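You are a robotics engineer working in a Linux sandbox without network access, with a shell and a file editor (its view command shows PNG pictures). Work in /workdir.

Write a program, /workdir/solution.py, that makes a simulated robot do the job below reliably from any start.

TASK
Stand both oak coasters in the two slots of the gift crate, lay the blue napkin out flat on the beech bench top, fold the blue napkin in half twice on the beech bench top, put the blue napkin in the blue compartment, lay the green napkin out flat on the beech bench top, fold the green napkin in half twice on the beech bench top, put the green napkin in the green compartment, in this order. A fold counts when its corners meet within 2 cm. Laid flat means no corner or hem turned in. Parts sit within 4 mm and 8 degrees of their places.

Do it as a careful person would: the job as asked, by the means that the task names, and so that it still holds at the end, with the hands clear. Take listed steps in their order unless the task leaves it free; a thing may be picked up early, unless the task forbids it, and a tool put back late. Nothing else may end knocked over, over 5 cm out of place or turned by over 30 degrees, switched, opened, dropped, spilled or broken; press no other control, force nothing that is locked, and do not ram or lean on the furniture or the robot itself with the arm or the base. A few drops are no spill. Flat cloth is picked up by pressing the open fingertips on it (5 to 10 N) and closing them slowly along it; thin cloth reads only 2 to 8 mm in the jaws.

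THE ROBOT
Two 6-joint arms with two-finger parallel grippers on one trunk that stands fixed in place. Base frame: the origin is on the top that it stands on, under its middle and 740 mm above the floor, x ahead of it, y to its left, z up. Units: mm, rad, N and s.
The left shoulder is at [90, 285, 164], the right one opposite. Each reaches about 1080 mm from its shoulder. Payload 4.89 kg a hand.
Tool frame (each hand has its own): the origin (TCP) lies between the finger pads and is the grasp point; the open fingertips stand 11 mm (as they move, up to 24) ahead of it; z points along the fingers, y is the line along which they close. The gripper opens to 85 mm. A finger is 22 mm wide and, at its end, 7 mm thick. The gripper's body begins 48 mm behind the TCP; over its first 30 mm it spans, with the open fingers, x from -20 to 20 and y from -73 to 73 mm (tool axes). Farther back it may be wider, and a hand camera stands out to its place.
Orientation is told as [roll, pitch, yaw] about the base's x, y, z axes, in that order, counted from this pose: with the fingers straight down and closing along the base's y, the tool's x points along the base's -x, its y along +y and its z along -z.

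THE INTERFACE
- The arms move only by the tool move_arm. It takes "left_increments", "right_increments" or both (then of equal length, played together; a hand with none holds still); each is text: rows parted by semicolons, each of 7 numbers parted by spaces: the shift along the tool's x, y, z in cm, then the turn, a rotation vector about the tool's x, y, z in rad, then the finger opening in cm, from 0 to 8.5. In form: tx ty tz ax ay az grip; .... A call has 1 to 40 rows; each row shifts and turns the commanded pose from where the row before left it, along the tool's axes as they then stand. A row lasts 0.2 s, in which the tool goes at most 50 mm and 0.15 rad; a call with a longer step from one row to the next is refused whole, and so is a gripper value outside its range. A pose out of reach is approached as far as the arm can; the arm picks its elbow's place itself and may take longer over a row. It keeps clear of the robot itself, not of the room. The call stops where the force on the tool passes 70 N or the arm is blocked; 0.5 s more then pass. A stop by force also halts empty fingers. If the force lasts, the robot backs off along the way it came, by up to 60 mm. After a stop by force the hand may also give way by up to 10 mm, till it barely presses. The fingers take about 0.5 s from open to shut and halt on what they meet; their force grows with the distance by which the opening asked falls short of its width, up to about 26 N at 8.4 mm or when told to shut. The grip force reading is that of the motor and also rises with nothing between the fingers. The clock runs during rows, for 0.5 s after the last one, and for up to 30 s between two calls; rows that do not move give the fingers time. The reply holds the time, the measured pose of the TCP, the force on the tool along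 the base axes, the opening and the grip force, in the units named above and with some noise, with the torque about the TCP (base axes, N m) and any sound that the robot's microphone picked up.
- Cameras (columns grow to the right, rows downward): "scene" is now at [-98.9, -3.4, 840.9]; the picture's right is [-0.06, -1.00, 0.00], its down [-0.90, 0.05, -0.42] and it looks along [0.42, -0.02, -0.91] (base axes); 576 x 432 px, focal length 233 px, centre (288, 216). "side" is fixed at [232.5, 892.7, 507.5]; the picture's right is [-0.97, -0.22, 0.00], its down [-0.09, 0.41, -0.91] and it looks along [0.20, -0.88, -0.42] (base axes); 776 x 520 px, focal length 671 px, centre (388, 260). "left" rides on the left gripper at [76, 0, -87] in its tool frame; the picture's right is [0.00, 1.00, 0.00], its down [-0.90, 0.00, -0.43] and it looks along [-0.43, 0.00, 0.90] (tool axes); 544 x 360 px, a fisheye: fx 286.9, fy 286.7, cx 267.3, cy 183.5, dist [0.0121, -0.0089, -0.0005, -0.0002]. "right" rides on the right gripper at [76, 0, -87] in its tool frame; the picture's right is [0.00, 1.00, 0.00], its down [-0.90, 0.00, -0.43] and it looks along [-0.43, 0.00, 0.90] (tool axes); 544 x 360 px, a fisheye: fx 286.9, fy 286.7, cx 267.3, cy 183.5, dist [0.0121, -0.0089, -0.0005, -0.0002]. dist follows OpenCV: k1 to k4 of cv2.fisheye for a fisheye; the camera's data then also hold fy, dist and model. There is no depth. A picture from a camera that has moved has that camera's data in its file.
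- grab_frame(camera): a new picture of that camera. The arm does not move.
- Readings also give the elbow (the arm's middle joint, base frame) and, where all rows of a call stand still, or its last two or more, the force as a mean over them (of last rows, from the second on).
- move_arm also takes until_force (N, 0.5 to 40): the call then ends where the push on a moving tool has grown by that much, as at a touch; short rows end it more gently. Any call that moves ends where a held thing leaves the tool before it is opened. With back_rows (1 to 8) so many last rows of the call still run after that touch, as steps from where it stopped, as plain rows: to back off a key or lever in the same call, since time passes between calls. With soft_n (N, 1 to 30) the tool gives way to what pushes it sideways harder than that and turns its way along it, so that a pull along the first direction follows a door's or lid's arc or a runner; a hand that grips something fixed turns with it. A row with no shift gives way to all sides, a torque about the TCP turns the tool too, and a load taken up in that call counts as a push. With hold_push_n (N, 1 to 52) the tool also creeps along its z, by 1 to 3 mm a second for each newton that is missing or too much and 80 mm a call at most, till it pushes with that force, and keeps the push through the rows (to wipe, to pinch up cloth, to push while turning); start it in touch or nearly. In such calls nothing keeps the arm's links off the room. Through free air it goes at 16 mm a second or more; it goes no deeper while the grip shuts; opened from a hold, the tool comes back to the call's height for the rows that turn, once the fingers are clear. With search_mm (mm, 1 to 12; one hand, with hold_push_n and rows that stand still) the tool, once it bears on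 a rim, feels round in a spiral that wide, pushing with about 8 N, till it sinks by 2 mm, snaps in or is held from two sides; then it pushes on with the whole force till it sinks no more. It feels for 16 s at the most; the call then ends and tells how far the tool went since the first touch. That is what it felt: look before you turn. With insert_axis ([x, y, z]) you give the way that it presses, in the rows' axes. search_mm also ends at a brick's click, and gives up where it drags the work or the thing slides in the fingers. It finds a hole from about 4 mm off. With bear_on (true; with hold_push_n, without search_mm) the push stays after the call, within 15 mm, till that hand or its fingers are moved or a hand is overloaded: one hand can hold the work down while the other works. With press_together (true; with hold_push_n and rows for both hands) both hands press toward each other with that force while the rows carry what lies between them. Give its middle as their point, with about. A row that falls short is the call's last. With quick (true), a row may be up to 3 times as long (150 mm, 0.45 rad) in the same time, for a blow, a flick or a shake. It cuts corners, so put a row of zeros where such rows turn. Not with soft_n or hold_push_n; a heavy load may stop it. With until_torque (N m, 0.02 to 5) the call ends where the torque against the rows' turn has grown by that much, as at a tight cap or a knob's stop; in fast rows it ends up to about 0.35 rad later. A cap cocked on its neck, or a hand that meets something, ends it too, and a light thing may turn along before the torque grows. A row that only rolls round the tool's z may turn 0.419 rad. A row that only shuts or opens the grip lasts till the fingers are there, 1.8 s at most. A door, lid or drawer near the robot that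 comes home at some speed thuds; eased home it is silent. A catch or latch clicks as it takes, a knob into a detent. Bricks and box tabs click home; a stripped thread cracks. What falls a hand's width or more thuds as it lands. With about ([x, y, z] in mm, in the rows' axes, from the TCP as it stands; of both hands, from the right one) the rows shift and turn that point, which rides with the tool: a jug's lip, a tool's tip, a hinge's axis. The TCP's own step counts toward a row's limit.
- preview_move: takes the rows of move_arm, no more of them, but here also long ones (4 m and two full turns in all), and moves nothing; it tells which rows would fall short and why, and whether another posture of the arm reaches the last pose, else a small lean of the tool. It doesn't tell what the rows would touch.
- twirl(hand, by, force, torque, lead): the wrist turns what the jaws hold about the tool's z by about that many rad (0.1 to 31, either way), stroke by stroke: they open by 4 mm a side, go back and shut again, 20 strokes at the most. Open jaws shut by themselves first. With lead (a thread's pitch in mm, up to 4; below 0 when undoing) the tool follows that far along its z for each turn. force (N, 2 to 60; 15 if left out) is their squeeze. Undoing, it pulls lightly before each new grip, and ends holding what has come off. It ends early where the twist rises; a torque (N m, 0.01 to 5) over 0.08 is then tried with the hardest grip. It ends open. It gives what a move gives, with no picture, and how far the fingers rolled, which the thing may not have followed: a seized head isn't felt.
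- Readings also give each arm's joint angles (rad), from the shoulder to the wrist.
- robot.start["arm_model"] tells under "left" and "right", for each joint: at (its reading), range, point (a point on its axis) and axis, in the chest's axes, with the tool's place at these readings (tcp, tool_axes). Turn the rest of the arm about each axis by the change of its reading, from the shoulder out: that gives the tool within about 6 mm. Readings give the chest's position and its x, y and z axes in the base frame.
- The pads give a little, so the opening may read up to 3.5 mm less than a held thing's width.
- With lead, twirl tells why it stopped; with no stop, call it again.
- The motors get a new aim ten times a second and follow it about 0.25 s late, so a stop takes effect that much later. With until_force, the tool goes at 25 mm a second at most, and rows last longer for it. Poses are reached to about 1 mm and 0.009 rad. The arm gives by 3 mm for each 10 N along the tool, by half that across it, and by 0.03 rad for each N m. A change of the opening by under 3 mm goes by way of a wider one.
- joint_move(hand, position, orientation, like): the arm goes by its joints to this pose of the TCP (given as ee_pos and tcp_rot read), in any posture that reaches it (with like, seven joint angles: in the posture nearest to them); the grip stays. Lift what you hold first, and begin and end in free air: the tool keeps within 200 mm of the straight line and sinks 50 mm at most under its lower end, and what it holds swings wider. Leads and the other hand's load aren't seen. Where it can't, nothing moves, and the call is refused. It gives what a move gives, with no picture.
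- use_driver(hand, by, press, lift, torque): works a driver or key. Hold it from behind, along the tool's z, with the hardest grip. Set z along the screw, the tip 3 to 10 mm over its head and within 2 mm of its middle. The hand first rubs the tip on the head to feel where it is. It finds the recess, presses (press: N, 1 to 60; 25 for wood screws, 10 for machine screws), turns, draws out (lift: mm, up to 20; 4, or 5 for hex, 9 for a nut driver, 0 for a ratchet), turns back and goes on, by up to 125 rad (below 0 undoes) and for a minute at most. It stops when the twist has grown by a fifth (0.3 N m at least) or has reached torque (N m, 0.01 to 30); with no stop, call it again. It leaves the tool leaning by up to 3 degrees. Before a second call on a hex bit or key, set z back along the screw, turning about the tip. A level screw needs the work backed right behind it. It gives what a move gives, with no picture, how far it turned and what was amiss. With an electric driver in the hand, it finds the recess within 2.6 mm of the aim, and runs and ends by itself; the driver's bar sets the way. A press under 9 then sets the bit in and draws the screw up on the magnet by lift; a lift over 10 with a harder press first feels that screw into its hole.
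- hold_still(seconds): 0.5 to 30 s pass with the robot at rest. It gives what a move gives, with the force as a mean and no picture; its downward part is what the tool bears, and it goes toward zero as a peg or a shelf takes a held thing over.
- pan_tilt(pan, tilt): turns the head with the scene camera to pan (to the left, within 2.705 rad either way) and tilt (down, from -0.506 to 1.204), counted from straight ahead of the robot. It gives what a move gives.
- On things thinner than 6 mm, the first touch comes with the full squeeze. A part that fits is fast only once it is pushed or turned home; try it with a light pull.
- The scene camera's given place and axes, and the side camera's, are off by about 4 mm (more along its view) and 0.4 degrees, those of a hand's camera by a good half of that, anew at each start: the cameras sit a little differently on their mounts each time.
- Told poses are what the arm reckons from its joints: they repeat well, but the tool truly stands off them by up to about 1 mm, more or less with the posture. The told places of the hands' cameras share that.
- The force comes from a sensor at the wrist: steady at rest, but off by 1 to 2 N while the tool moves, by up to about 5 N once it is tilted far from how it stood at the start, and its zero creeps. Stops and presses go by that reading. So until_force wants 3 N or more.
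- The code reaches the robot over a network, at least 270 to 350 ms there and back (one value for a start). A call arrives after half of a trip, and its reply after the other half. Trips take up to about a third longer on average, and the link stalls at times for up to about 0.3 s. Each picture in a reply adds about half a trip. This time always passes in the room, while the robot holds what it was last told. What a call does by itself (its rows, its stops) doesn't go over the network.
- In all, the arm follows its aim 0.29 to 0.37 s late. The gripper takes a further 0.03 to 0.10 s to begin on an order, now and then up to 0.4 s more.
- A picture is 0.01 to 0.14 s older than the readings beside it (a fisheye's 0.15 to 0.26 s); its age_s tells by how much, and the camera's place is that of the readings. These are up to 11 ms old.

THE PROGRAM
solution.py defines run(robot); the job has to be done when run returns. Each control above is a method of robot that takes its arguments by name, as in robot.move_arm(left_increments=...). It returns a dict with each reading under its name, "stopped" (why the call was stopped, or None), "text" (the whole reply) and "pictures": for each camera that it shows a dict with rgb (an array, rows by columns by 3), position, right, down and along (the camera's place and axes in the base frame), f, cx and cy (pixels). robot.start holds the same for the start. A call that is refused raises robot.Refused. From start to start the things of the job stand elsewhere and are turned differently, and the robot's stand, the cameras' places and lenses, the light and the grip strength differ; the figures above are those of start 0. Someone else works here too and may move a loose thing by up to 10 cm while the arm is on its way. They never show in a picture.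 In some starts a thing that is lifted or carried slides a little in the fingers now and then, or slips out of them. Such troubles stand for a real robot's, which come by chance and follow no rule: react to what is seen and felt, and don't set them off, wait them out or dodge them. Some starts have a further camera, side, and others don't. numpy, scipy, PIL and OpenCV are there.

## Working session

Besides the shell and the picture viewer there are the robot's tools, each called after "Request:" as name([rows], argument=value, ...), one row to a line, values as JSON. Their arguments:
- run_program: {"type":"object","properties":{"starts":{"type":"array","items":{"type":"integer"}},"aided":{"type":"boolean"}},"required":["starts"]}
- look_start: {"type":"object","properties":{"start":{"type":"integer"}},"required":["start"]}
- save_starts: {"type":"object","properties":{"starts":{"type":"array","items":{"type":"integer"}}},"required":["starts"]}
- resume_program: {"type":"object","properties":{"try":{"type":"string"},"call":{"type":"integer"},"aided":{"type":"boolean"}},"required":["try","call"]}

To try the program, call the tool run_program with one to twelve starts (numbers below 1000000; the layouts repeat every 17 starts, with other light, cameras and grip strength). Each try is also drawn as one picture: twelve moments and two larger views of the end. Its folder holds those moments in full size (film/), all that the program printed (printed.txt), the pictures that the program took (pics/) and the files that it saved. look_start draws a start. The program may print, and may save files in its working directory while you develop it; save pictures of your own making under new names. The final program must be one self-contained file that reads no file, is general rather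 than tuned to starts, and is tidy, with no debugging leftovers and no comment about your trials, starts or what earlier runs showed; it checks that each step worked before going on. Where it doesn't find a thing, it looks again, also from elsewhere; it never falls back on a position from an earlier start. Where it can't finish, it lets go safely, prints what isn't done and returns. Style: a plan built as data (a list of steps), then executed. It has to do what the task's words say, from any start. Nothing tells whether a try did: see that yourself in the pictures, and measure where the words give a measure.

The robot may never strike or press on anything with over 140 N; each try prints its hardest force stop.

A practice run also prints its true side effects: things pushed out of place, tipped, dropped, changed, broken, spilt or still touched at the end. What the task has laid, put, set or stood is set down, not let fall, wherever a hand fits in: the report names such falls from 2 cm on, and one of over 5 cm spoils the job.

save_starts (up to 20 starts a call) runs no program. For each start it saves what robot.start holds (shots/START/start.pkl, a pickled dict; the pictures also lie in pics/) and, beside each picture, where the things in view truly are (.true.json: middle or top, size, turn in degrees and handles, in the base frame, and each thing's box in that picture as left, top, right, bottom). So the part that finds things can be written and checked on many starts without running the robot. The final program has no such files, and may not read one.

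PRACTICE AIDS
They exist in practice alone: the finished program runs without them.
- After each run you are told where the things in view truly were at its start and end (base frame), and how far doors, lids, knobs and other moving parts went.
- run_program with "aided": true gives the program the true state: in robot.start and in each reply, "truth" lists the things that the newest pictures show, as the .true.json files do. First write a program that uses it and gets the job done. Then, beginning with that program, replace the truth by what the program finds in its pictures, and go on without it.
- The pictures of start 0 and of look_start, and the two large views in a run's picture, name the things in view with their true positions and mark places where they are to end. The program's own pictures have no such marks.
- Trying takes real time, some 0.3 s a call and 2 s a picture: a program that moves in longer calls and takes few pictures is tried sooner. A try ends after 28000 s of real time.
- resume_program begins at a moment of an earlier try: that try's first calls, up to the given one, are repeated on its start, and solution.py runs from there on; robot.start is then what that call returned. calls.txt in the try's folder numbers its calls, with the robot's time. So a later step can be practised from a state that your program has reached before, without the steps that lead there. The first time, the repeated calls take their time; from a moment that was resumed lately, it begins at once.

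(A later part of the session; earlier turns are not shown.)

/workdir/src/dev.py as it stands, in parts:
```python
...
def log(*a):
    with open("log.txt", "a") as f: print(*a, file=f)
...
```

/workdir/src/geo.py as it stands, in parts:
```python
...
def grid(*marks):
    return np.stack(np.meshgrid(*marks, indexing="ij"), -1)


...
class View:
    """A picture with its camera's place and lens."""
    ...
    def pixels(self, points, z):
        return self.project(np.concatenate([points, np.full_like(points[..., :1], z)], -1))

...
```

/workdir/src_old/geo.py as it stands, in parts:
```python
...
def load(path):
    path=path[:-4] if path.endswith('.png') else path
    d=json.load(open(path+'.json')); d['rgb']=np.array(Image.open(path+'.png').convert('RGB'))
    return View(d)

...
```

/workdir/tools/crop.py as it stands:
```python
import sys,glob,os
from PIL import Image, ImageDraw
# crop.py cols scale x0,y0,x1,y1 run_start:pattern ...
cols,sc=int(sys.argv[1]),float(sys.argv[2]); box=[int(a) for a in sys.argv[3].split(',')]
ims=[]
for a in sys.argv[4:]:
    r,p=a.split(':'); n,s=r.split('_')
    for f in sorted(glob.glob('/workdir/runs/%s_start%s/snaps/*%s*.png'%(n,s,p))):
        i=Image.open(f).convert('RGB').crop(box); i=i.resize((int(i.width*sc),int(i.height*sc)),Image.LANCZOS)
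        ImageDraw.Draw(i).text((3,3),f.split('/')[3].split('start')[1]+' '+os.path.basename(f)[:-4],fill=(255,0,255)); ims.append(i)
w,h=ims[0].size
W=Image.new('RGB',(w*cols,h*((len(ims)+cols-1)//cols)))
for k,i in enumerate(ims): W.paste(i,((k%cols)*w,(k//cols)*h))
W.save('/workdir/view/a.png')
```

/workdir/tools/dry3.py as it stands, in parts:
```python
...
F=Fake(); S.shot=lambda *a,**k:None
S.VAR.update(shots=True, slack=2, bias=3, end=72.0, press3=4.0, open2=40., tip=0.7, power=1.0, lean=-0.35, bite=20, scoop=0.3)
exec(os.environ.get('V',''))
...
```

```bash
cd /workdir && python3 tools/brief.py '040_*' | sed -e 's/slack=2, bias=3, end=72.0, press3=4.0, //' -e 's/ c[0-9]* / /' | cut -c1-135
```

```text
== 040_start56
VAR blue {open2=40.0, tip=0.7, power=1.0, lean=0.3, bite=16, scoop=0.3} -> a0.22 s184/95/130/91 d20 T 0.23 top60 z1,2,9,1,
lay 40 SHAKE p2.0 len291 p2.7/2.0 -> a0.68 s248/189/245/159 d11 T 0.68 top29 z14,1,1,29,
lay 117 p2.0/2.0 -> a0.96 s242/245/241/250 d5 T 0.94 top15 z15,1,1,1,
lay 164 SMOOTH -> a0.98 s248/244/251/247 d4 T 0.97 top10 z7,1,1,1, OK
F1 198 p2.0/2.0 -> a0.50 s123/249/124/253 d4 T 0.50 top13 z1,1,2,1, gaps 3 5
F2 231 p2.0/2.4 -> a0.27 s136/123/121/143 d15 T 0.28 top21 z1,5,1,1, gap 23
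EVEN 283 p0.0 TROUBLE:arther than a row can; nothing moved -> a0.27 s137/122/121/143 d15 T 0.28 top21 z1,5,1,1, gap 23
PUT 305 p0.0 TROUBLE:arther than a row can; nothing moved
VAR green {open2=40.0, tip=0.7, power=2.0, lean=0.0, bite=20, scoop=0.2} -> a0.29 s119/126/197/127 d22 T 0.29 top55 z1,1,23,1,
lay 331 SHAKE p2.0 len270 p1.5/2.0 -> a0.52 s351/183/145/153 d43 T 0.53 top23 z16,1,1,1,
lay 399 p2.4/4.1 -> a0.68 s132/266/293/208 d24 T 0.67 top30 z1,1,4,3,
lay 445 p2.7/2.4 -> a0.90 s210/243/250/251 d8 T 0.90 top20 z2,20,1,1,
lay 490 SMOOTH STOP stopped in row 15 (right hand): the arm was blocked; the commande TROUBLE:mmanded pose is now the measured one -> a
lay 512 ASTRAY left [297.6  33.5  40.9] [298.   34.1  94.5] t: 517.3 ASTRAY right [92.1  8.2 40.9] [91.8  7.6 98.5] t: 517.3 ASTRAY lef
lay 547 p3.2/2.0 -> a0.92 s252/247/228/237 d11 T 0.93 top17 z1,1,2,1,
lay 592 SMOOTH -> a0.96 s248/238/250/244 d10 T 0.95 top10 z1,1,1,1,
F1 621 p2.0/2.4 ASTRAY left [156.5 -96.2  61.3] [155.3 -80.7  37.6] t: 648.9 ASTRAY right [352.7 -78.8  61.3] [349.8 -59.8  31.8] t: 64
F2 653 p9.2/9.2 -> a0.24 s83/144/139/142 d19 T 0.25 top36 z1,1,5,6, gap 69
EVEN 700 p0.0 TROUBLE:arther than a row can; nothing moved -> a0.24 s83/143/139/144 d20 T 0.25 top35 z1,1,5,6, gap 69
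PUT 721 p0.0 TROUBLE:arther than a row can; nothing moved
== 040_start57
VAR blue {open2=40.0, tip=0.7, power=2.0, lean=0.0, bite=20, scoop=0.2} -> a0.22 s185/99/129/88 d20 T 0.23 top60 z1,2,9,1,
lay 38 SHAKE p2.0 len300 p2.0/2.4 -> a0.59 s218/145/254/172 d11 T 0.61 top33 z1,1,2,6,
lay 115 p1.7/1.7 -> a0.93 s239/244/245/233 d3 T 0.94 top11 z1,1,2,10,
lay 175 SMOOTH -> a0.96 s245/239/250/245 d3 T 0.97 top7 z1,1,1,7, OK
F1 208 p2.0/2.0 -> a0.47 s244/122/250/118 d7 T 0.49 top16 z2,4,1,3, gaps 6 50
F2 241 p4.1/2.0 -> a0.26 s146/120/119/141 d18 T 0.29 top25 z6,4,1,3, gap 35
EVEN 304 p2.4 -> a0.25 s127/121/120/139 d11 T 0.27 top21 z3,7,1,4, gap 24
PUT 346 p2.7 area 16747 box [165. 131. 165. 131.] at [-3. 20.] T 0.23 top40 [[400, -164, 8], [405, -167, 11], [392, -140, 18], [392, -1
VAR green {open2=40.0, tip=0.45, power=2.0, lean=-0.35, bite=22, scoop=0.15} -> a0.17 s133/89/152/71 d18 T 0.18 top51 z1,2,27,8,
lay 390 SHAKE p6.5 len288 p2.0/0.0 len279 p2.0/1.7 -> a0.65 s119/227/231/260 d20 T 0.67 top33 z13,1,1,30,
lay 482 p2.0/1.7 ASTRAY left [ 144.1 -165.   265. ] [ 144.  -143.4  262.5] t: 505.9 -> a0.68 s136/244/223/239 d6 T 0.69 top28 z5,1,1,17
lay 528 p1.7/1.7 -> a0.92 s252/244/235/233 d7 T 0.94 top10 z2,1,1,1,
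lay 578 SMOOTH -> a0.95 s246/248/238/243 d9 T 0.96 top7 z2,1,1,1,
lay 612 p1.7/1.7 -> a0.93 s240/245/232/246 d5 T 0.94 top13 z1,1,1,1,
lay 669 SMOOTH -> a0.95 s245/243/249/244 d9 T 0.96 top12 z1,1,1,1,
lay 702 SHAKE p1.7 len327 p1.4/1.7 -> a0.60 s115/225/207/289 d8 T 0.62 top25 z10,13,1,1,
== 040_start58
VAR blue {open2=40.0, tip=0.45, power=2.0, lean=-0.35, bite=22, scoop=0.15} -> a0.23 s187/97/134/89 d19 T 0.23 top60 z1,2,9,1,
lay 40 SHAKE p2.0 len297 p2.0/2.0 -> a0.79 s253/226/248/181 d25 T 0.79 top26 z1,1,1,13,
lay 108 p1.6/2.0 -> a0.96 s237/246/254/243 d12 T 0.94 top29 z1,1,1,29,
lay 158 SMOOTH ASTRAY left [147.5 181.2  37.6] [138.3 187.5  29.2] t: 172.7 -> a0.96 s245/234/252/251 d13 T 0.95 top19 z1,1,1,12,
lay 194 p2.0/2.0 -> a0.94 s248/237/250/239 d11 T 0.93 top13 z1,1,1,3,
lay 243 SMOOTH -> a0.99 s246/252/245/250 d7 T 0.99 top7 z1,1,1,2, OK
F1 277 p1.6/1.6 -> a0.50 s248/126/254/125 d7 T 0.50 top13 z1,1,2,6, gaps 3 12
F2 309 p2.0/2.3 -> a0.29 s174/126/143/119 d26 T 0.30 top31 z2,2,1,1, gap 95
EVEN 362 p0.0 TROUBLE:LE the pinch did not catch the cloth -> a0.29 s175/133/135/118 d26 T 0.30 top22 z2,2,1,1, gap 94
PUT 391 p1.6 area 22195 box [168. 152. 168. 152.] at [-10.   6.] T 0.23 top50 [[443, -180, 7], [405, -161, 37], [393, -180, 48], [469, 
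VAR green {open2=40.0, tip=0.7, power=3.0, lean=0.3, bite=16, scoop=0.3} -> a0.38 s211/144/175/119 d28 T 0.39 top49 z1,11,4,1,
lay 435 SHAKE p2.0 len321 p2.0/1.6 -> a0.71 s134/240/231/271 d14 T 0.72 top18 z5,1,1,10,
lay 502 p2.0/1.6 -> a0.89 s244/244/241/220 d18 T 0.90 top15 z3,1,5,12,
lay 560 SMOOTH -> a0.97 s244/248/253/244 d19 T 0.97 top11 z3,1,2,11,
lay 594 p1.6/1.6 -> a0.98 s247/247/250/247 d19 T 0.98 top11 z4,1,1,11,
lay 652 SMOOTH -> a0.98 s247/246/253/248 d19 T 0.97 top11 z3,1,1,11,
lay 686 p2.0/1.6 -> a0.94 s244/245/236/250 d19 T 0.94 top11 z3,1,1,11,
lay 733 SMOOTH -> a0.98 s247/251/247/247 d17 T 0.98 top11 z3,1,2,11,
F1 767 p1.6/1.6 -> a0.50 s126/251/124/253 d10 T 0.51 top13 z1,1,3,13, gaps 6 25
F2 812 p3.6/2.0 -> a0.27 s136/126/124/135 d9 T 0.27 top29 z2,3,4,1, gap 45
EVEN 885 p2.3 -> a0.26 s127/128/126/135 d5 T 0.28 top16 z2,4,6,1, gap 46
PUT 928 p1.6 area 26068 box [168. 168. 168. 168.] at [ 3. -3.] T 0.27 top30 [[427, 114, 8], [429, 129, 8], [440, 144, 7], [468, 96, 7]]
== 040_start59
VAR blue {open2=40.0, tip=0.7, power=3.0, lean=0.3, bite=16, scoop=0.3} -> a0.22 s183/95/134/88 d20 T 0.23 top60 z1,2,9,1,
lay 39 SHAKE p2.4 len297 p2.4/2.0 -> a0.77 s258/224/248/170 d28 T 0.76 top24 z1,1,1,15,
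lay 113 p2.4/2.0 -> a0.95 s233/242/245/254 d6 T 0.93 top25 z1,1,1,25,
lay 159 SMOOTH -> a0.99 s238/254/253/249 d7 T 0.96 top8 z1,2,1,4, OK
F1 191 p2.0/2.4 -> a0.50 s248/124/255/124 d6 T 0.50 top14 z1,4,1,1, gaps 1 4
F2 225 p2.0/3.2 -> a0.23 s138/123/115/115 d10 T 0.24 top35 z1,1,1,1, gap 15
EVEN 284 p0.0 TROUBLE:arther than a row can; nothing moved -> a0.23 s138/122/115/115 d10 T 0.24 top35 z1,1,1,1, gap 14
PUT 305 p0.0 TROUBLE:arther than a row can; nothing moved
VAR green {open2=34.0, tip=0.7, power=1.0, lean=0.0, bite=20, scoop=0.2} -> a0.18 s133/94/135/85 d30 T 0.17 top51 z2,21,41,3,
lay 331 SHAKE p7.6 len276 p3.2/1.6 -> a0.69 s127/244/225/264 d13 T 0.67 top30 z2,1,2,8,
lay 396 p2.0/4.0 -> a0.95 s253/252/231/247 d11 T 0.92 top25 z8,1,2,2,
lay 438 SMOOTH -> a0.98 s250/255/245/246 d8 T 0.96 top19 z7,1,3,2, OK
F1 471 p2.4/4.4 -> a0.51 s261/134/246/120 d13 T 0.49 top37 z10,1,1,10, gaps 9 30
F2 505 p2.0/2.8 -> a0.27 s145/126/137/122 d17 T 0.26 top33 z6,2,2,1, gap 41
EVEN 556 p2.4 -> a0.27 s137/125/145/124 d9 T 0.27 top31 z7,6,4,2, gap 30
PUT 597 p1.6 TROUBLE:TROUBLE the left hand lost its hold
== 040_start60
VAR blue {open2=34.0, tip=0.7, power=1.0, lean=0.0, bite=20, scoop=0.2} -> a0.22 s182/99/134/88 d21 T 0.23 top60 z1,2,9,1,
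lay 41 SHAKE p2.3 len288 p2.3/2.3 -> a0.76 s248/214/247/182 d19 T 0.76 top25 z1,1,4,21,
lay 117 p2.1/2.1 -> a0.95 s242/236/255/249 d16 T 0.93 top15 z1,1,1,2,
lay 162 SMOOTH ASTRAY left [143.7 180.9  37.4] [137.3 186.1  30.8] t: 176.6 -> a0.96 s246/238/251/249 d15 T 0.95 top13 z1,1,2,1,
lay 197 p2.3/2.1 -> a0.97 s248/251/247/243 d10 T 0.96 top12 z1,1,2,1,
lay 250 SMOOTH -> a0.97 s240/255/246/245 d7 T 0.95 top12 z2,1,2,1, OK
F1 281 p1.6/2.9 -> a0.47 s252/131/254/104 d8 T 0.48 top18 z2,1,1,6, gaps 12 64
F2 316 p2.1/2.9 -> a0.28 s169/116/133/132 d26 T 0.28 top34 z1,1,1,6, gap 63
EVEN 368 p0.0 TROUBLE:arther than a row can; nothing moved -> a0.28 s169/114/133/133 d26 T 0.28 top34 z1,1,1,6, gap 63
PUT 390 p0.0 TROUBLE:arther than a row can; nothing moved
VAR green {open2=34.0, tip=0.7, power=2.0, lean=-0.35, bite=22, scoop=0.15} -> a0.30 s177/124/179/94 d14 T 0.31 top57 z10,3,6,2,
lay 416 SHAKE p2.1 len315 p2.1/1.6 -> a0.72 s125/247/239/275 d20 T 0.71 top26 z1,2,1,15,
lay 486 p8.8/2.1 -> a0.94 s237/253/244/242 d30 T 0.93 top24 z1,2,6,20,
lay 531 SMOOTH -> a0.96 s246/250/249/242 d30 T 0.95 top23 z1,3,7,20,
lay 562 p2.1/2.1 -> a0.99 s248/253/254/248 d30 T 0.96 top29 z1,1,3,29,
lay 607 SMOOTH -> a0.99 s252/253/245/250 d31 T 0.96 top26 z1,1,4,26,
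lay 642 p2.1/2.3 -> a0.87 s187/245/252/261 d25 T 0.86 top23 z1,1,11,21,
lay 692 SMOOTH -> a0.88 s227/229/243/244 d29 T 0.88 top21 z1,1,5,21,
== 040_start61
VAR blue {open2=34.0, tip=0.7, power=2.0, lean=-0.35, bite=22, scoop=0.15} -> a0.23 s186/95/134/94 d22 T 0.23 top60 z1,2,9,1,
lay 40 SHAKE p2.1 len291 p2.4/2.1 -> a0.68 s251/194/252/146 d5 T 0.67 top21 z4,1,1,1,
lay 108 p1.8/2.1 -> a0.98 s245/243/256/252 d9 T 0.95 top14 z14,1,1,6,
lay 164 SMOOTH -> a1.01 s242/255/256/252 d5 T 0.98 top10 z10,1,1,3, OK
F1 197 p1.8/2.1 -> a0.51 s248/124/260/124 d5 T 0.49 top15 z1,13,2,1, gaps 5 23
F2 238 p2.1/2.8 -> a0.28 s145/125/125/144 d16 T 0.28 top24 z1,4,1,1, gap 31
EVEN 289 p0.0 TROUBLE:arther than a row can; nothing moved -> a0.28 s145/126/125/143 d16 T 0.28 top21 z1,5,1,1, gap 31
PUT 310 p0.0 TROUBLE:arther than a row can; nothing moved
VAR green {open2=34.0, tip=0.45, power=2.0, lean=0.3, bite=16, scoop=0.3} -> a0.22 s159/92/184/77 d19 T 0.22 top57 z4,1,52,1,
lay 338 SHAKE p1.8 len315 p2.1/1.8 -> a0.64 s227/254/227/254 d117 T 0.63 top23 z4,1,1,22,
lay 414 p8.8/8.4 -> a0.90 s261/205/248/248 d22 T 0.87 top27 z3,1,8,21,
lay 456 SMOOTH -> a0.98 s251/253/246/248 d23 T 0.94 top23 z1,1,6,15,
lay 490 p1.8/2.1 -> a0.95 s259/259/251/213 d21 T 0.92 top23 z1,1,6,23,
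lay 539 SMOOTH ASTRAY left [165.2 191.3  42.4] [155.6 197.4  34.5] t: 553.3 ASTRAY left [155.6 197.4 130. ] [149.7 201.1 123.6] t: 555.
lay 573 p1.8/2.1 -> a1.00 s256/253/252/243 d20 T 0.95 top22 z1,1,4,22,
lay 630 SMOOTH ASTRAY left [148.4 181.8  37.6] [139.2 189.3  28.7] t: 643.9 -> a1.01 s253/260/251/247 d20 T 0.97 top24 z1,1,4,24,
F1 663 p1.8/1.8 -> a0.51 s253/126/260/123 d4 T 0.50 top13 z1,2,3,1, gaps 1 37
F2 700 p2.1/2.8 -> a0.28 s138/129/125/141 d14 T 0.28 top20 z11,5,1,9, gap 29
EVEN 758 p1.8 -> a0.27 s128/128/127/137 d5 T 0.27 top16 z14,12,2,7, gap 20
PUT 800 p0.0 TROUBLE:arther than a row can; nothing moved
== 040_start62
VAR blue {open2=34.0, tip=0.45, power=2.0, lean=0.3, bite=16, scoop=0.3} -> a0.22 s182/96/133/86 d20 T 0.23 top60 z1,2,9,1,
lay 40 SHAKE p2.0 len306 p2.0/2.0 -> a0.51 s181/210/89/313 d22 T 0.51 top24 z1,1,2,1,
lay 110 p2.0/1.6 -> a1.01 s247/252/256/252 d3 T 1.00 top7 z4,1,7,2,
lay 162 SMOOTH ASTRAY left [147.4 180.4  37.7] [138.2 187.1  28.6] t: 175.3 -> a1.02 s252/248/255/255 d2 T 0.98 top6 z4,1,3,1, OK
F1 194 p2.0/2.0 -> a0.51 s250/125/259/125 d4 T 0.50 top11 z1,1,3,1, gaps 2 2
F2 222 p2.0/0.8 TROUBLE:TROUBLE the right hand lost its hold -> a0.45 s249/215/181/102 d32 T 0.43 top27 z1,1,1,3, gap 178 SHAKE p2.0 AS
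VAR green {open2=34.0, tip=0.7, power=3.0, lean=0.0, bite=20, scoop=0.2} -> a0.30 s209/112/166/106 d33 T 0.29 top56 z1,1,4,1,
lay 304 SHAKE p1.6 len297 p1.6/2.0 -> a0.55 s228/264/228/264 d142 T 0.55 top18 z1,11,1,1,
lay 371 p2.0/2.0 -> a0.98 s236/254/249/250 d16 T 0.95 top14 z1,7,7,14,
lay 426 SMOOTH ASTRAY right [ 153.  -186.4   41.4] [ 144.3 -193.2   33.6] t: 440.8 -> a1.00 s246/250/254/250 d15 T 0.97 top9 z1,9,5,8,
lay 461 p2.0/2.0 -> a0.99 s250/252/245/251 d14 T 0.96 top10 z1,1,7,9,
lay 505 SMOOTH -> a1.01 s252/253/254/250 d13 T 0.98 top9 z1,1,4,9,
lay 537 p1.6/2.0 -> a0.95 s253/244/249/234 d14 T 0.92 top14 z1,1,5,9,
lay 580 SMOOTH -> a1.01 s253/249/257/250 d13 T 0.98 top9 z1,1,4,9,
F1 613 p2.0/1.6 -> a0.51 s127/251/127/256 d5 T 0.51 top10 z6,2,1,1, gaps 5 21
F2 642 p1.6/3.6 -> a0.28 s159/111/125/149 d18 T 0.28 top27 z1,1,2,3, gap 46
EVEN 690 p0.0 TROUBLE:arther than a row can; nothing moved -> a0.27 s159/105/126/153 d22 T 0.27 top30 z1,1,2,3, gap 47
PUT 711 p0.0 TROUBLE:arther than a row can; nothing moved
== 040_start63
VAR blue {open2=34.0, tip=0.7, power=3.0, lean=0.0, bite=20, scoop=0.2} -> a0.21 s180/94/131/83 d19 T 0.23 top60 z1,2,9,1,
lay 42 SHAKE p2.0 len291 p2.0/2.0 -> a0.76 s252/226/251/169 d31 T 0.76 top25 z1,1,2,4,
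lay 110 p1.6/1.6 -> a0.93 s243/237/246/243 d28 T 0.92 top33 z1,1,2,33,
lay 162 SMOOTH ASTRAY left [153.  182.8  38. ] [145.2 188.4  30.6] t: 176.6 -> a0.96 s242/237/253/246 d12 T 0.94 top28 z1,1,3,28,
lay 196 p1.6/1.6 -> a0.93 s249/243/245/231 d4 T 0.93 top15 z2,1,1,15,
lay 258 SMOOTH -> a0.94 s242/259/240/229 d8 T 0.93 top12 z2,1,1,5,
lay 290 p2.0/1.6 -> a0.96 s241/242/254/242 d5 T 0.96 top9 z1,4,1,6,
lay 345 SMOOTH ASTRAY left [145.5 183.2  37.7] [139.1 188.1  31.8] t: 358.5 -> a0.96 s239/251/250/243 d4 T 0.96 top7 z1,1,1,5, OK
F1 377 p2.0/1.6 -> a0.49 s121/246/123/256 d5 T 0.50 top11 z4,5,1,5, gaps 7 8
F2 415 p2.0/2.3 -> a0.27 s133/149/131/125 d30 T 0.27 top27 z1,1,1,6, gap 78
EVEN 470 p0.0 TROUBLE:arther than a row can; nothing moved -> a0.27 s133/149/131/125 d30 T 0.27 top27 z1,1,1,6, gap 78
PUT 491 p0.0 TROUBLE:arther than a row can; nothing moved
VAR green {open2=40.0, tip=0.7, power=1.0, lean=-0.35, bite=22, scoop=0.15} -> a0.19 s156/81/172/67 d21 T 0.20 top58 z1,20,40,1,
lay 516 SHAKE p1.6 len309 p1.6/1.6 -> a0.57 s90/226/193/303 d27 T 0.58 top36 z21,1,1,30,
lay 586 SHAKE p2.0 len321 p1.6/2.0 -> a0.78 s266/256/248/150 d29 T 0.76 top23 z1,12,12,1,
lay 660 p1.6/3.2 -> a0.92 s240/232/256/241 d21 T 0.90 top29 z2,14,3,2,
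lay 712 SMOOTH -> a0.95 s238/249/253/243 d20 T 0.93 top26 z3,16,1,2,
lay 744 p0.0/1.6 TROUBLE:LE the pinch did not catch the cloth -> a0.97 s241/239/246/264 d19 T 0.94 top27 z5,16,1,2,
lay 799 p3.6/5.9 -> a0.90 s248/253/234/225 d24 T 0.88 top26 z5,7,1,3,
lay 846 SMOOTH ASTRAY right [ 154.9 -186.5   37. ] [ 149.  -190.8   31.7] t: 859.7 -> a0.92 s243/245/252/235 d28 T 0.91 top21 z4,7,1,1,
F1 879 p1.6/6.5 -> a0.47 s122/252/126/230 d12 T 0.48 top39 z2,1,2,23, gaps 33 35
F2 918 p2.3/2.3 ASTRAY left [214.1 118.  133.8] [214.1 112.9 123.7] t: 945.7 ASTRAY right [217.4  45.8 192.9] [216.8  41.1 182.4] t: 94
EVEN 977 p0.0 TROUBLE:arther than a row can; nothing moved -> a0.29 s167/110/142/140 d34 T 0.28 top46 z9,8,2,1, gap 76
PUT 1000 p0.0 TROUBLE:arther than a row can; nothing moved
== 040_start64
VAR blue {open2=40.0, tip=0.7, power=1.0, lean=-0.35, bite=22, scoop=0.15} -> a0.23 s188/97/135/89 d21 T 0.23 top60 z1,2,9,1,
lay 37 SHAKE p1.9 len291 p2.4/1.9 -> a0.59 s250/184/241/117 d8 T 0.60 top28 z19,1,2,16,
lay 109 p1.9/1.9 ASTRAY left [ 137.6 -165.   265. ] [ 138.2 -153.8  262.5] t: 129.9 -> a0.87 s242/243/252/204 d13 T 0.86 top26 z17,1,1,
lay 152 SMOOTH -> a0.95 s244/259/239/235 d9 T 0.94 top13 z9,6,1,5,
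lay 185 ASTRAY left [ 96.6 -18.3  40.9] [ 97.1 -18.9  69.1] t: 189.8 ASTRAY right [299.6 -38.9  40.9] [299.8 -40.   56.9] t: 189.8 ASTR
lay 215 p1.9/4.8 -> a0.96 s246/245/250/241 d4 T 0.95 top11 z9,8,1,4,
lay 270 SMOOTH -> a0.99 s244/253/251/247 d3 T 1.00 top8 z8,4,1,5, OK
F1 303 p1.6/1.9 -> a0.49 s249/119/256/121 d5 T 0.49 top20 z1,9,1,1, gaps 13 46
F2 334 p3.2/6.4 -> a0.25 s122/117/132/145 d13 T 0.26 top30 z6,2,1,13, gap 56
EVEN 391 p0.0 TROUBLE:LE the pinch did not catch the cloth -> a0.26 s128/113/132/146 d11 T 0.27 top28 z9,3,1,15, gap 55
PUT 425 p1.6 area 23639 box [168. 168. 168. 168.] at [ 0. 10.] T 0.28 top34 [[453, -317, 24], [397, -273, 9], [417, -297, 7], [474, -29
VAR green {open2=40.0, tip=0.7, power=2.0, lean=0.3, bite=16, scoop=0.3} -> a0.25 s175/93/192/87 d30 T 0.24 top52 z1,2,29,1,
lay 468 SHAKE p1.9 len321 p1.9/1.6 -> a0.69 s114/241/234/286 d20 T 0.69 top22 z8,1,1,12,
lay 536 p1.9/2.4 -> a0.97 s253/247/242/245 d17 T 0.96 top12 z5,1,11,12,
lay 587 SMOOTH -> a0.99 s248/247/253/248 d19 T 0.98 top11 z4,1,8,11,
lay 620 p1.9/6.7 STOP stopped in row 4 (right hand): the held thing left the tool; the  TROUBLE:TROUBLE the right hand lost its hold ->
lay 656 SMOOTH -> a0.95 s249/241/254/234 d19 T 0.94 top13 z4,1,6,11,
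lay 687 p9.1/1.9 -> a0.91 s251/247/253/205 d18 T 0.89 top23 z5,3,1,11,
lay 734 SMOOTH -> a0.89 s234/264/241/208 d20 T 0.88 top19 z5,2,1,11,
== 040_start65
VAR blue {open2=40.0, tip=0.7, power=2.0, lean=0.3, bite=16, scoop=0.3} -> a0.22 s186/99/134/88 d20 T 0.23 top60 z1,2,9,1,
lay 37 SHAKE p2.5 len291 p1.9/2.5 -> a0.55 s149/247/134/249 d13 T 0.56 top33 z7,1,3,14,
lay 111 p1.9/1.9 -> a0.94 s250/238/244/239 d8 T 0.94 top13 z6,1,3,2,
lay 161 SMOOTH -> a0.98 s250/246/250/243 d6 T 0.97 top7 z4,1,2,1, OK
F1 194 p1.9/1.6 -> a0.49 s245/122/254/126 d6 T 0.49 top10 z5,1,1,2, gaps 1 7
F2 223 p2.8/4.3 -> a0.27 s136/122/124/142 d17 T 0.28 top19 z1,1,3,7, gap 23
EVEN 276 p2.8 -> a0.26 s134/123/124/139 d16 T 0.28 top15 z1,2,1,6, gap 20
PUT 318 p1.9 area 20008 box [163. 159. 163. 159.] at [-1. 15.] T 0.24 top30 [[443, -207, 7], [434, -217, 19], [415, -206, 7], [416, -20
VAR green {open2=40.0, tip=0.45, power=2.0, lean=0.0, bite=20, scoop=0.2} -> a0.20 s180/87/174/63 d28 T 0.21 top59 z1,1,30,1,
lay 361 SHAKE p1.9 len306 p1.9/1.9 -> a0.60 s117/238/197/264 d19 T 0.60 top34 z1,4,1,1,
lay 429 p1.9/1.9 -> a0.87 s208/252/233/242 d6 T 0.87 top15 z1,1,11,6,
lay 473 SMOOTH ASTRAY right [ 159.3 -188.5   43.2] [ 150.8 -194.8   35.3] t: 486.7 ASTRAY right [ 312.5 -169.7   46.3] [ 306.5 -173.6  
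lay 508 p1.9/1.9 -> a0.92 s221/247/242/247 d7 T 0.91 top13 z1,8,9,2,
lay 547 SMOOTH -> a0.98 s245/248/252/243 d6 T 0.98 top9 z1,7,9,1, OK
F1 580 p1.9/1.6 -> a0.49 s123/249/124/255 d7 T 0.50 top12 z3,1,9,3, gaps 4 18
F2 611 p2.5/1.6 -> a0.26 s134/127/116/136 d17 T 0.26 top31 z1,1,7,3, gap 47
EVEN 662 p2.5 -> a0.27 s129/135/124/141 d14 T 0.28 top39 z1,1,6,2, gap 57
PUT 703 p0.9 area 27008 box [168. 168. 168. 168.] at [-0.  2.] T 0.26 top49 [[432, 153, 7], [408, 164, 7], [432, 165, 49], [450, 129, 9
== 040_start66
VAR blue {open2=40.0, tip=0.45, power=2.0, lean=0.0, bite=20, scoop=0.2} -> a0.22 s185/97/130/88 d20 T 0.23 top60 z1,2,9,1,
lay 40 SHAKE p2.0 len297 p2.0/2.0 -> a0.76 s248/181/250/197 d5 T 0.75 top35 z1,1,1,2,
lay 107 p2.0/2.0 -> a0.98 s248/247/249/246 d5 T 0.96 top8 z1,1,5,1,
lay 148 SMOOTH -> a1.00 s249/252/247/251 d3 T 0.99 top6 z1,1,3,1, OK
F1 181 p2.0/2.0 -> a0.51 s250/126/258/125 d7 T 0.51 top13 z1,1,1,3, gaps 3 9
F2 211 p9.0/2.3 -> a0.27 s139/125/124/135 d10 T 0.28 top17 z1,1,2,6, gap 21
EVEN 260 p1.6 -> a0.25 s138/132/129/114 d11 T 0.26 top22 z1,1,3,3, gap 20
PUT 302 p0.0 TROUBLE:arther than a row can; nothing moved
VAR green {open2=40.0, tip=0.7, power=3.0, lean=-0.35, bite=22, scoop=0.15} -> a0.19 s153/109/197/37 d24 T 0.20 top61 z1,3,51,1,
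lay 328 SHAKE p2.0 len276 p2.0/2.0 -> a0.55 s161/209/164/211 d24 T 0.54 top29 z1,1,3,1,
lay 398 p2.7/2.0 -> a0.72 s190/228/225/226 d25 T 0.77 top25 z12,1,1,23,
lay 440 SHAKE p2.0 len321 p2.0/1.6 -> a0.58 s120/239/175/264 d16 T 0.60 top24 z10,3,1,1,
lay 512 SHAKE p5.5 len252 p1.6/2.3 -> a0.29 s36/205/139/194 d20 T 0.52 top29 z3,2,8,29,
lay 590 SHAKE p3.9 len270 p1.6/2.3 -> a0.52 s251/224/251/224 d146 T 0.52 top20 z1,13,8,1,
lay 670 p2.0/9.8 -> a0.91 s244/243/224/250 d19 T 0.90 top14 z1,10,1,1,
lay 716 SMOOTH -> a0.96 s245/239/252/248 d19 T 0.94 top11 z1,7,1,1,
F1 748 p2.0/6.2 -> a0.50 s126/250/121/255 d8 T 0.49 top19 z1,1,1,1, gaps 14 25
F2 788 p7.4/4.3 -> a0.24 s123/121/128/132 d14 T 0.25 top38 z3,10,9,1, gap 31
EVEN 840 p1.6 -> a0.26 s127/135/135/124 d20 T 0.27 top31 z19,13,17,14, gap 34
PUT 881 p4.7 area 27159 box [168. 168. 168. 168.] at [-1. -1.] T 0.28 top35 [[426, 186, 28], [414, 159, 18], [421, 171, 20], [421, 192,
== 040_start67
VAR blue {open2=40.0, tip=0.7, power=3.0, lean=-0.35, bite=22, scoop=0.15} -> a0.22 s186/98/132/87 d21 T 0.23 top60 z1,2,9,1,
lay 39 SHAKE p2.3 len291 p8.0/2.1 -> a0.81 s189/247/215/254 d4 T 0.81 top33 z3,1,1,1,
lay 113 p2.1/2.1 -> a0.98 s247/244/252/247 d6 T 0.98 top18 z1,1,1,18,
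lay 157 SMOOTH -> a1.00 s249/251/250/250 d3 T 0.99 top6 z1,1,1,4, OK
F1 190 p3.6/2.1 -> a0.50 s250/123/257/124 d3 T 0.51 top8 z2,1,1,8, gaps 4 10
F2 227 p8.8/3.6 -> a0.27 s135/126/124/133 d7 T 0.28 top18 z3,1,5,12, gap 25
EVEN 283 p2.7 -> a0.27 s136/127/121/138 d9 T 0.28 top17 z2,1,4,10, gap 24
PUT 325 p2.7 area 24395 box [168. 168. 168. 168.] at [-0.  4.] T 0.25 top28 [[418, -275, 8], [426, -281, 7], [419, -301, 11], [412, -28
VAR green {open2=34.0, tip=0.7, power=1.0, lean=0.3, bite=16, scoop=0.3} -> a0.23 s165/113/187/55 d11 T 0.25 top63 z4,1,63,1,
lay 367 SHAKE p2.1 len324 p2.1/1.7 -> a0.79 s166/245/252/263 d29 T 0.79 top18 z9,1,1,18,
lay 436 p2.1/2.3 -> a0.80 s199/242/212/245 d21 T 0.81 top19 z3,1,1,15,
lay 480 SMOOTH STOP stopped in row 15 (right hand): the arm was blocked; the commande TROUBLE:mmanded pose is now the measured one -> a
lay 503 p9.7/8.4 -> a0.89 s246/220/245/234 d20 T 0.88 top21 z9,1,1,15,
lay 547 SMOOTH -> a0.94 s244/252/236/237 d17 T 0.94 top11 z9,1,1,11,
lay 580 p2.1/2.1 -> a0.94 s253/246/223/253 d16 T 0.93 top20 z9,2,1,12,
lay 623 SMOOTH ASTRAY left [143.2 181.8  37. ] [136.4 187.   31. ] t: 637.9 -> a0.95 s246/243/247/244 d16 T 0.95 top11 z7,2,1,11,
F1 658 p2.1/4.4 -> a0.47 s120/241/116/255 d11 T 0.49 top23 z1,3,5,1, gaps 7 28
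F2 691 p2.1/2.3 -> a0.26 s135/124/122/133 d10 T 0.27 top19 z1,7,1,5, gap 24
EVEN 738 p2.1 -> a0.27 s135/122/127/140 d16 T 0.28 top18 z5,13,1,9, gap 37
PUT 780 p1.3 TROUBLE:TROUBLE the left hand lost its hold
```

```bash
cd /workdir
cat > tools/after.py <<'EOF'
import sys,glob,json,os,re,numpy as np,cv2
from PIL import Image, ImageDraw
sys.path.insert(0,'/workdir/src')
from geo import *
# after.py 'runglob' 'ACT text regex' before|after res cols size [colour]: top views of the napkin before/after each such act
runs=sorted(sum([glob.glob('/workdir/runs/'+g) for g in sys.argv[1].split(',')],[])); pat=sys.argv[2]; when=sys.argv[3].split(','); res=float(sys.argv[4]); cols=int(sys.argv[5]); size=float(sys.argv[6]); colour=sys.argv[7] if len(sys.argv)>7 else ''
tiles=[]
for d in runs:
    acts=[(l[4:].split(' napkin t')[0],int(l.split()[-1])) for l in open(d+'/log.txt') if l.startswith('ACT')]+[('end',10**6)]
    fs=[(json.load(open(f[:-3]+'json')),f) for f in sorted(glob.glob(d+'/snaps/*_lookat_*.png'))]
    for (name,c0),(_,c1) in zip(acts,acts[1:]):
        if not re.fullmatch(pat,name): continue
        for w in when:
            sel=[x for x in fs if (x[0]['call']<=c0 if w=='before' else c0<x[0]['call']<=c1)]
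            if not sel: continue
            j,f=sel[-1] if w=='before' else [x for x in sel if x[0]['colour']==sel[0][0]['colour']][-1]
            if colour not in j['colour']: continue
            n=int(size/res); j['rgb']=np.array(Image.open(f).convert('RGB')); v=View(j)
            t=[t for t in j.get('truth') or [] if t['name']==j['colour']]
            c=np.array(t[0]['own_corners'],float) if t else None
            mid=np.array(t[0]['centre'][:2]) if t else np.array([230,0])
            m=(np.arange(n)-n/2)*res
            im=cv2.remap(v.rgb,v.pixels(grid(mid[0]-m,mid[1]-m),3.0).astype(np.float32),None,cv2.INTER_CUBIC).astype(np.float32)
            g=np.median(im[n//2-n//8:n//2+n//8,n//2-n//8:n//2+n//8].reshape(-1,3),0).max()
            im=np.clip(170+(im-g)*float(os.environ.get('GAIN',2.0))*150/g,0,255).astype(np.uint8)
            i=Image.fromarray(im); dr=ImageDraw.Draw(i)
            if t:
                for q in c:
                    u,w2=n/2+(mid[1]-q[1])/res,n/2+(mid[0]-q[0])/res
                    dr.ellipse([u-2,w2-2,u+2,w2+2],fill=(255,0,0) if q[2]<5 else (0,0,0))
            dr.text((2,2),'%s #%s %s'%(d.split('_start')[-1],os.path.basename(f)[:3],'%.2f top%d'%(t[0]['lies_open'],t[0]['top_z']) if t else ''),fill=(0,0,0))
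            tiles.append(i)
w=tiles[0].width
W=Image.new('RGB',(w*cols,w*((len(tiles)+cols-1)//cols)))
for k,i in enumerate(tiles): W.paste(i,((k%cols)*w,(k//cols)*w))
W.save('/workdir/view/a.png'); print(W.size)
EOF
python3 tools/after.py '040_*' 'fold' before,after 1.2 6 310 blue
```

```text
(1548, 1032)
```

View /workdir/view/a.png

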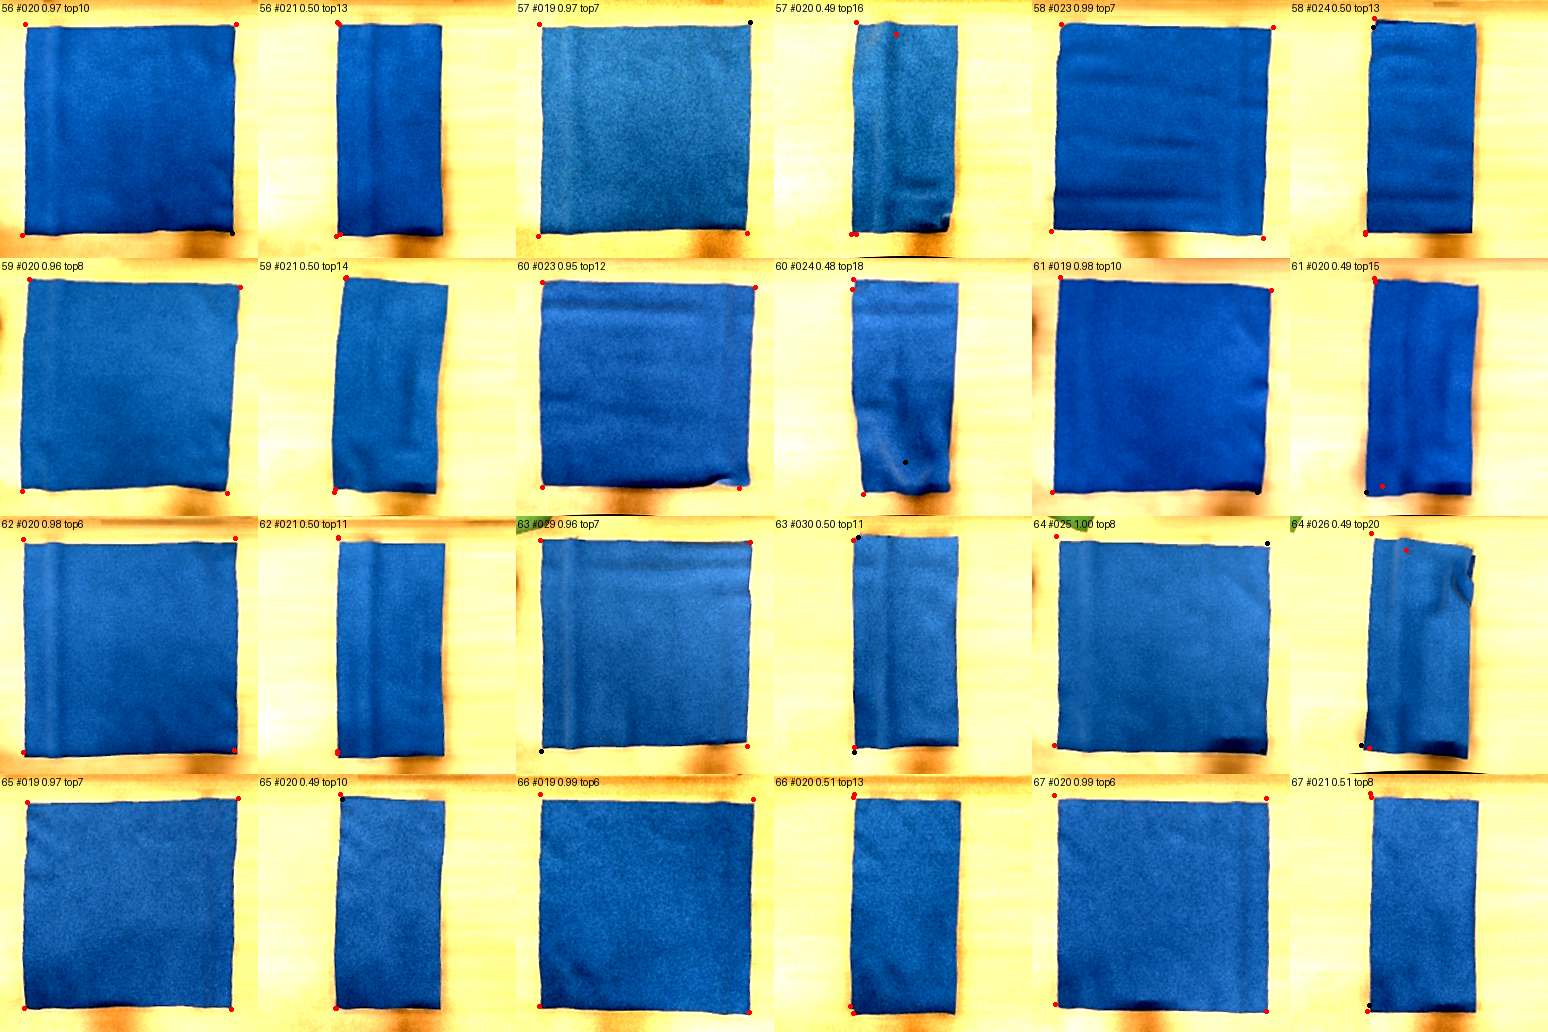

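```bash
cd /workdir && python3 tools/after.py '040_*' 'fold again' after 0.9 7 210 && cp view/a.png view/b.png && python3 tools/crop.py 7 0.8 130,20,410,330 $(for s in 56 57 58 59 60 61 62 63 64 65 66 67; do echo 040_$s:h-hanging; done)
```

```text
(1631, 699)
```

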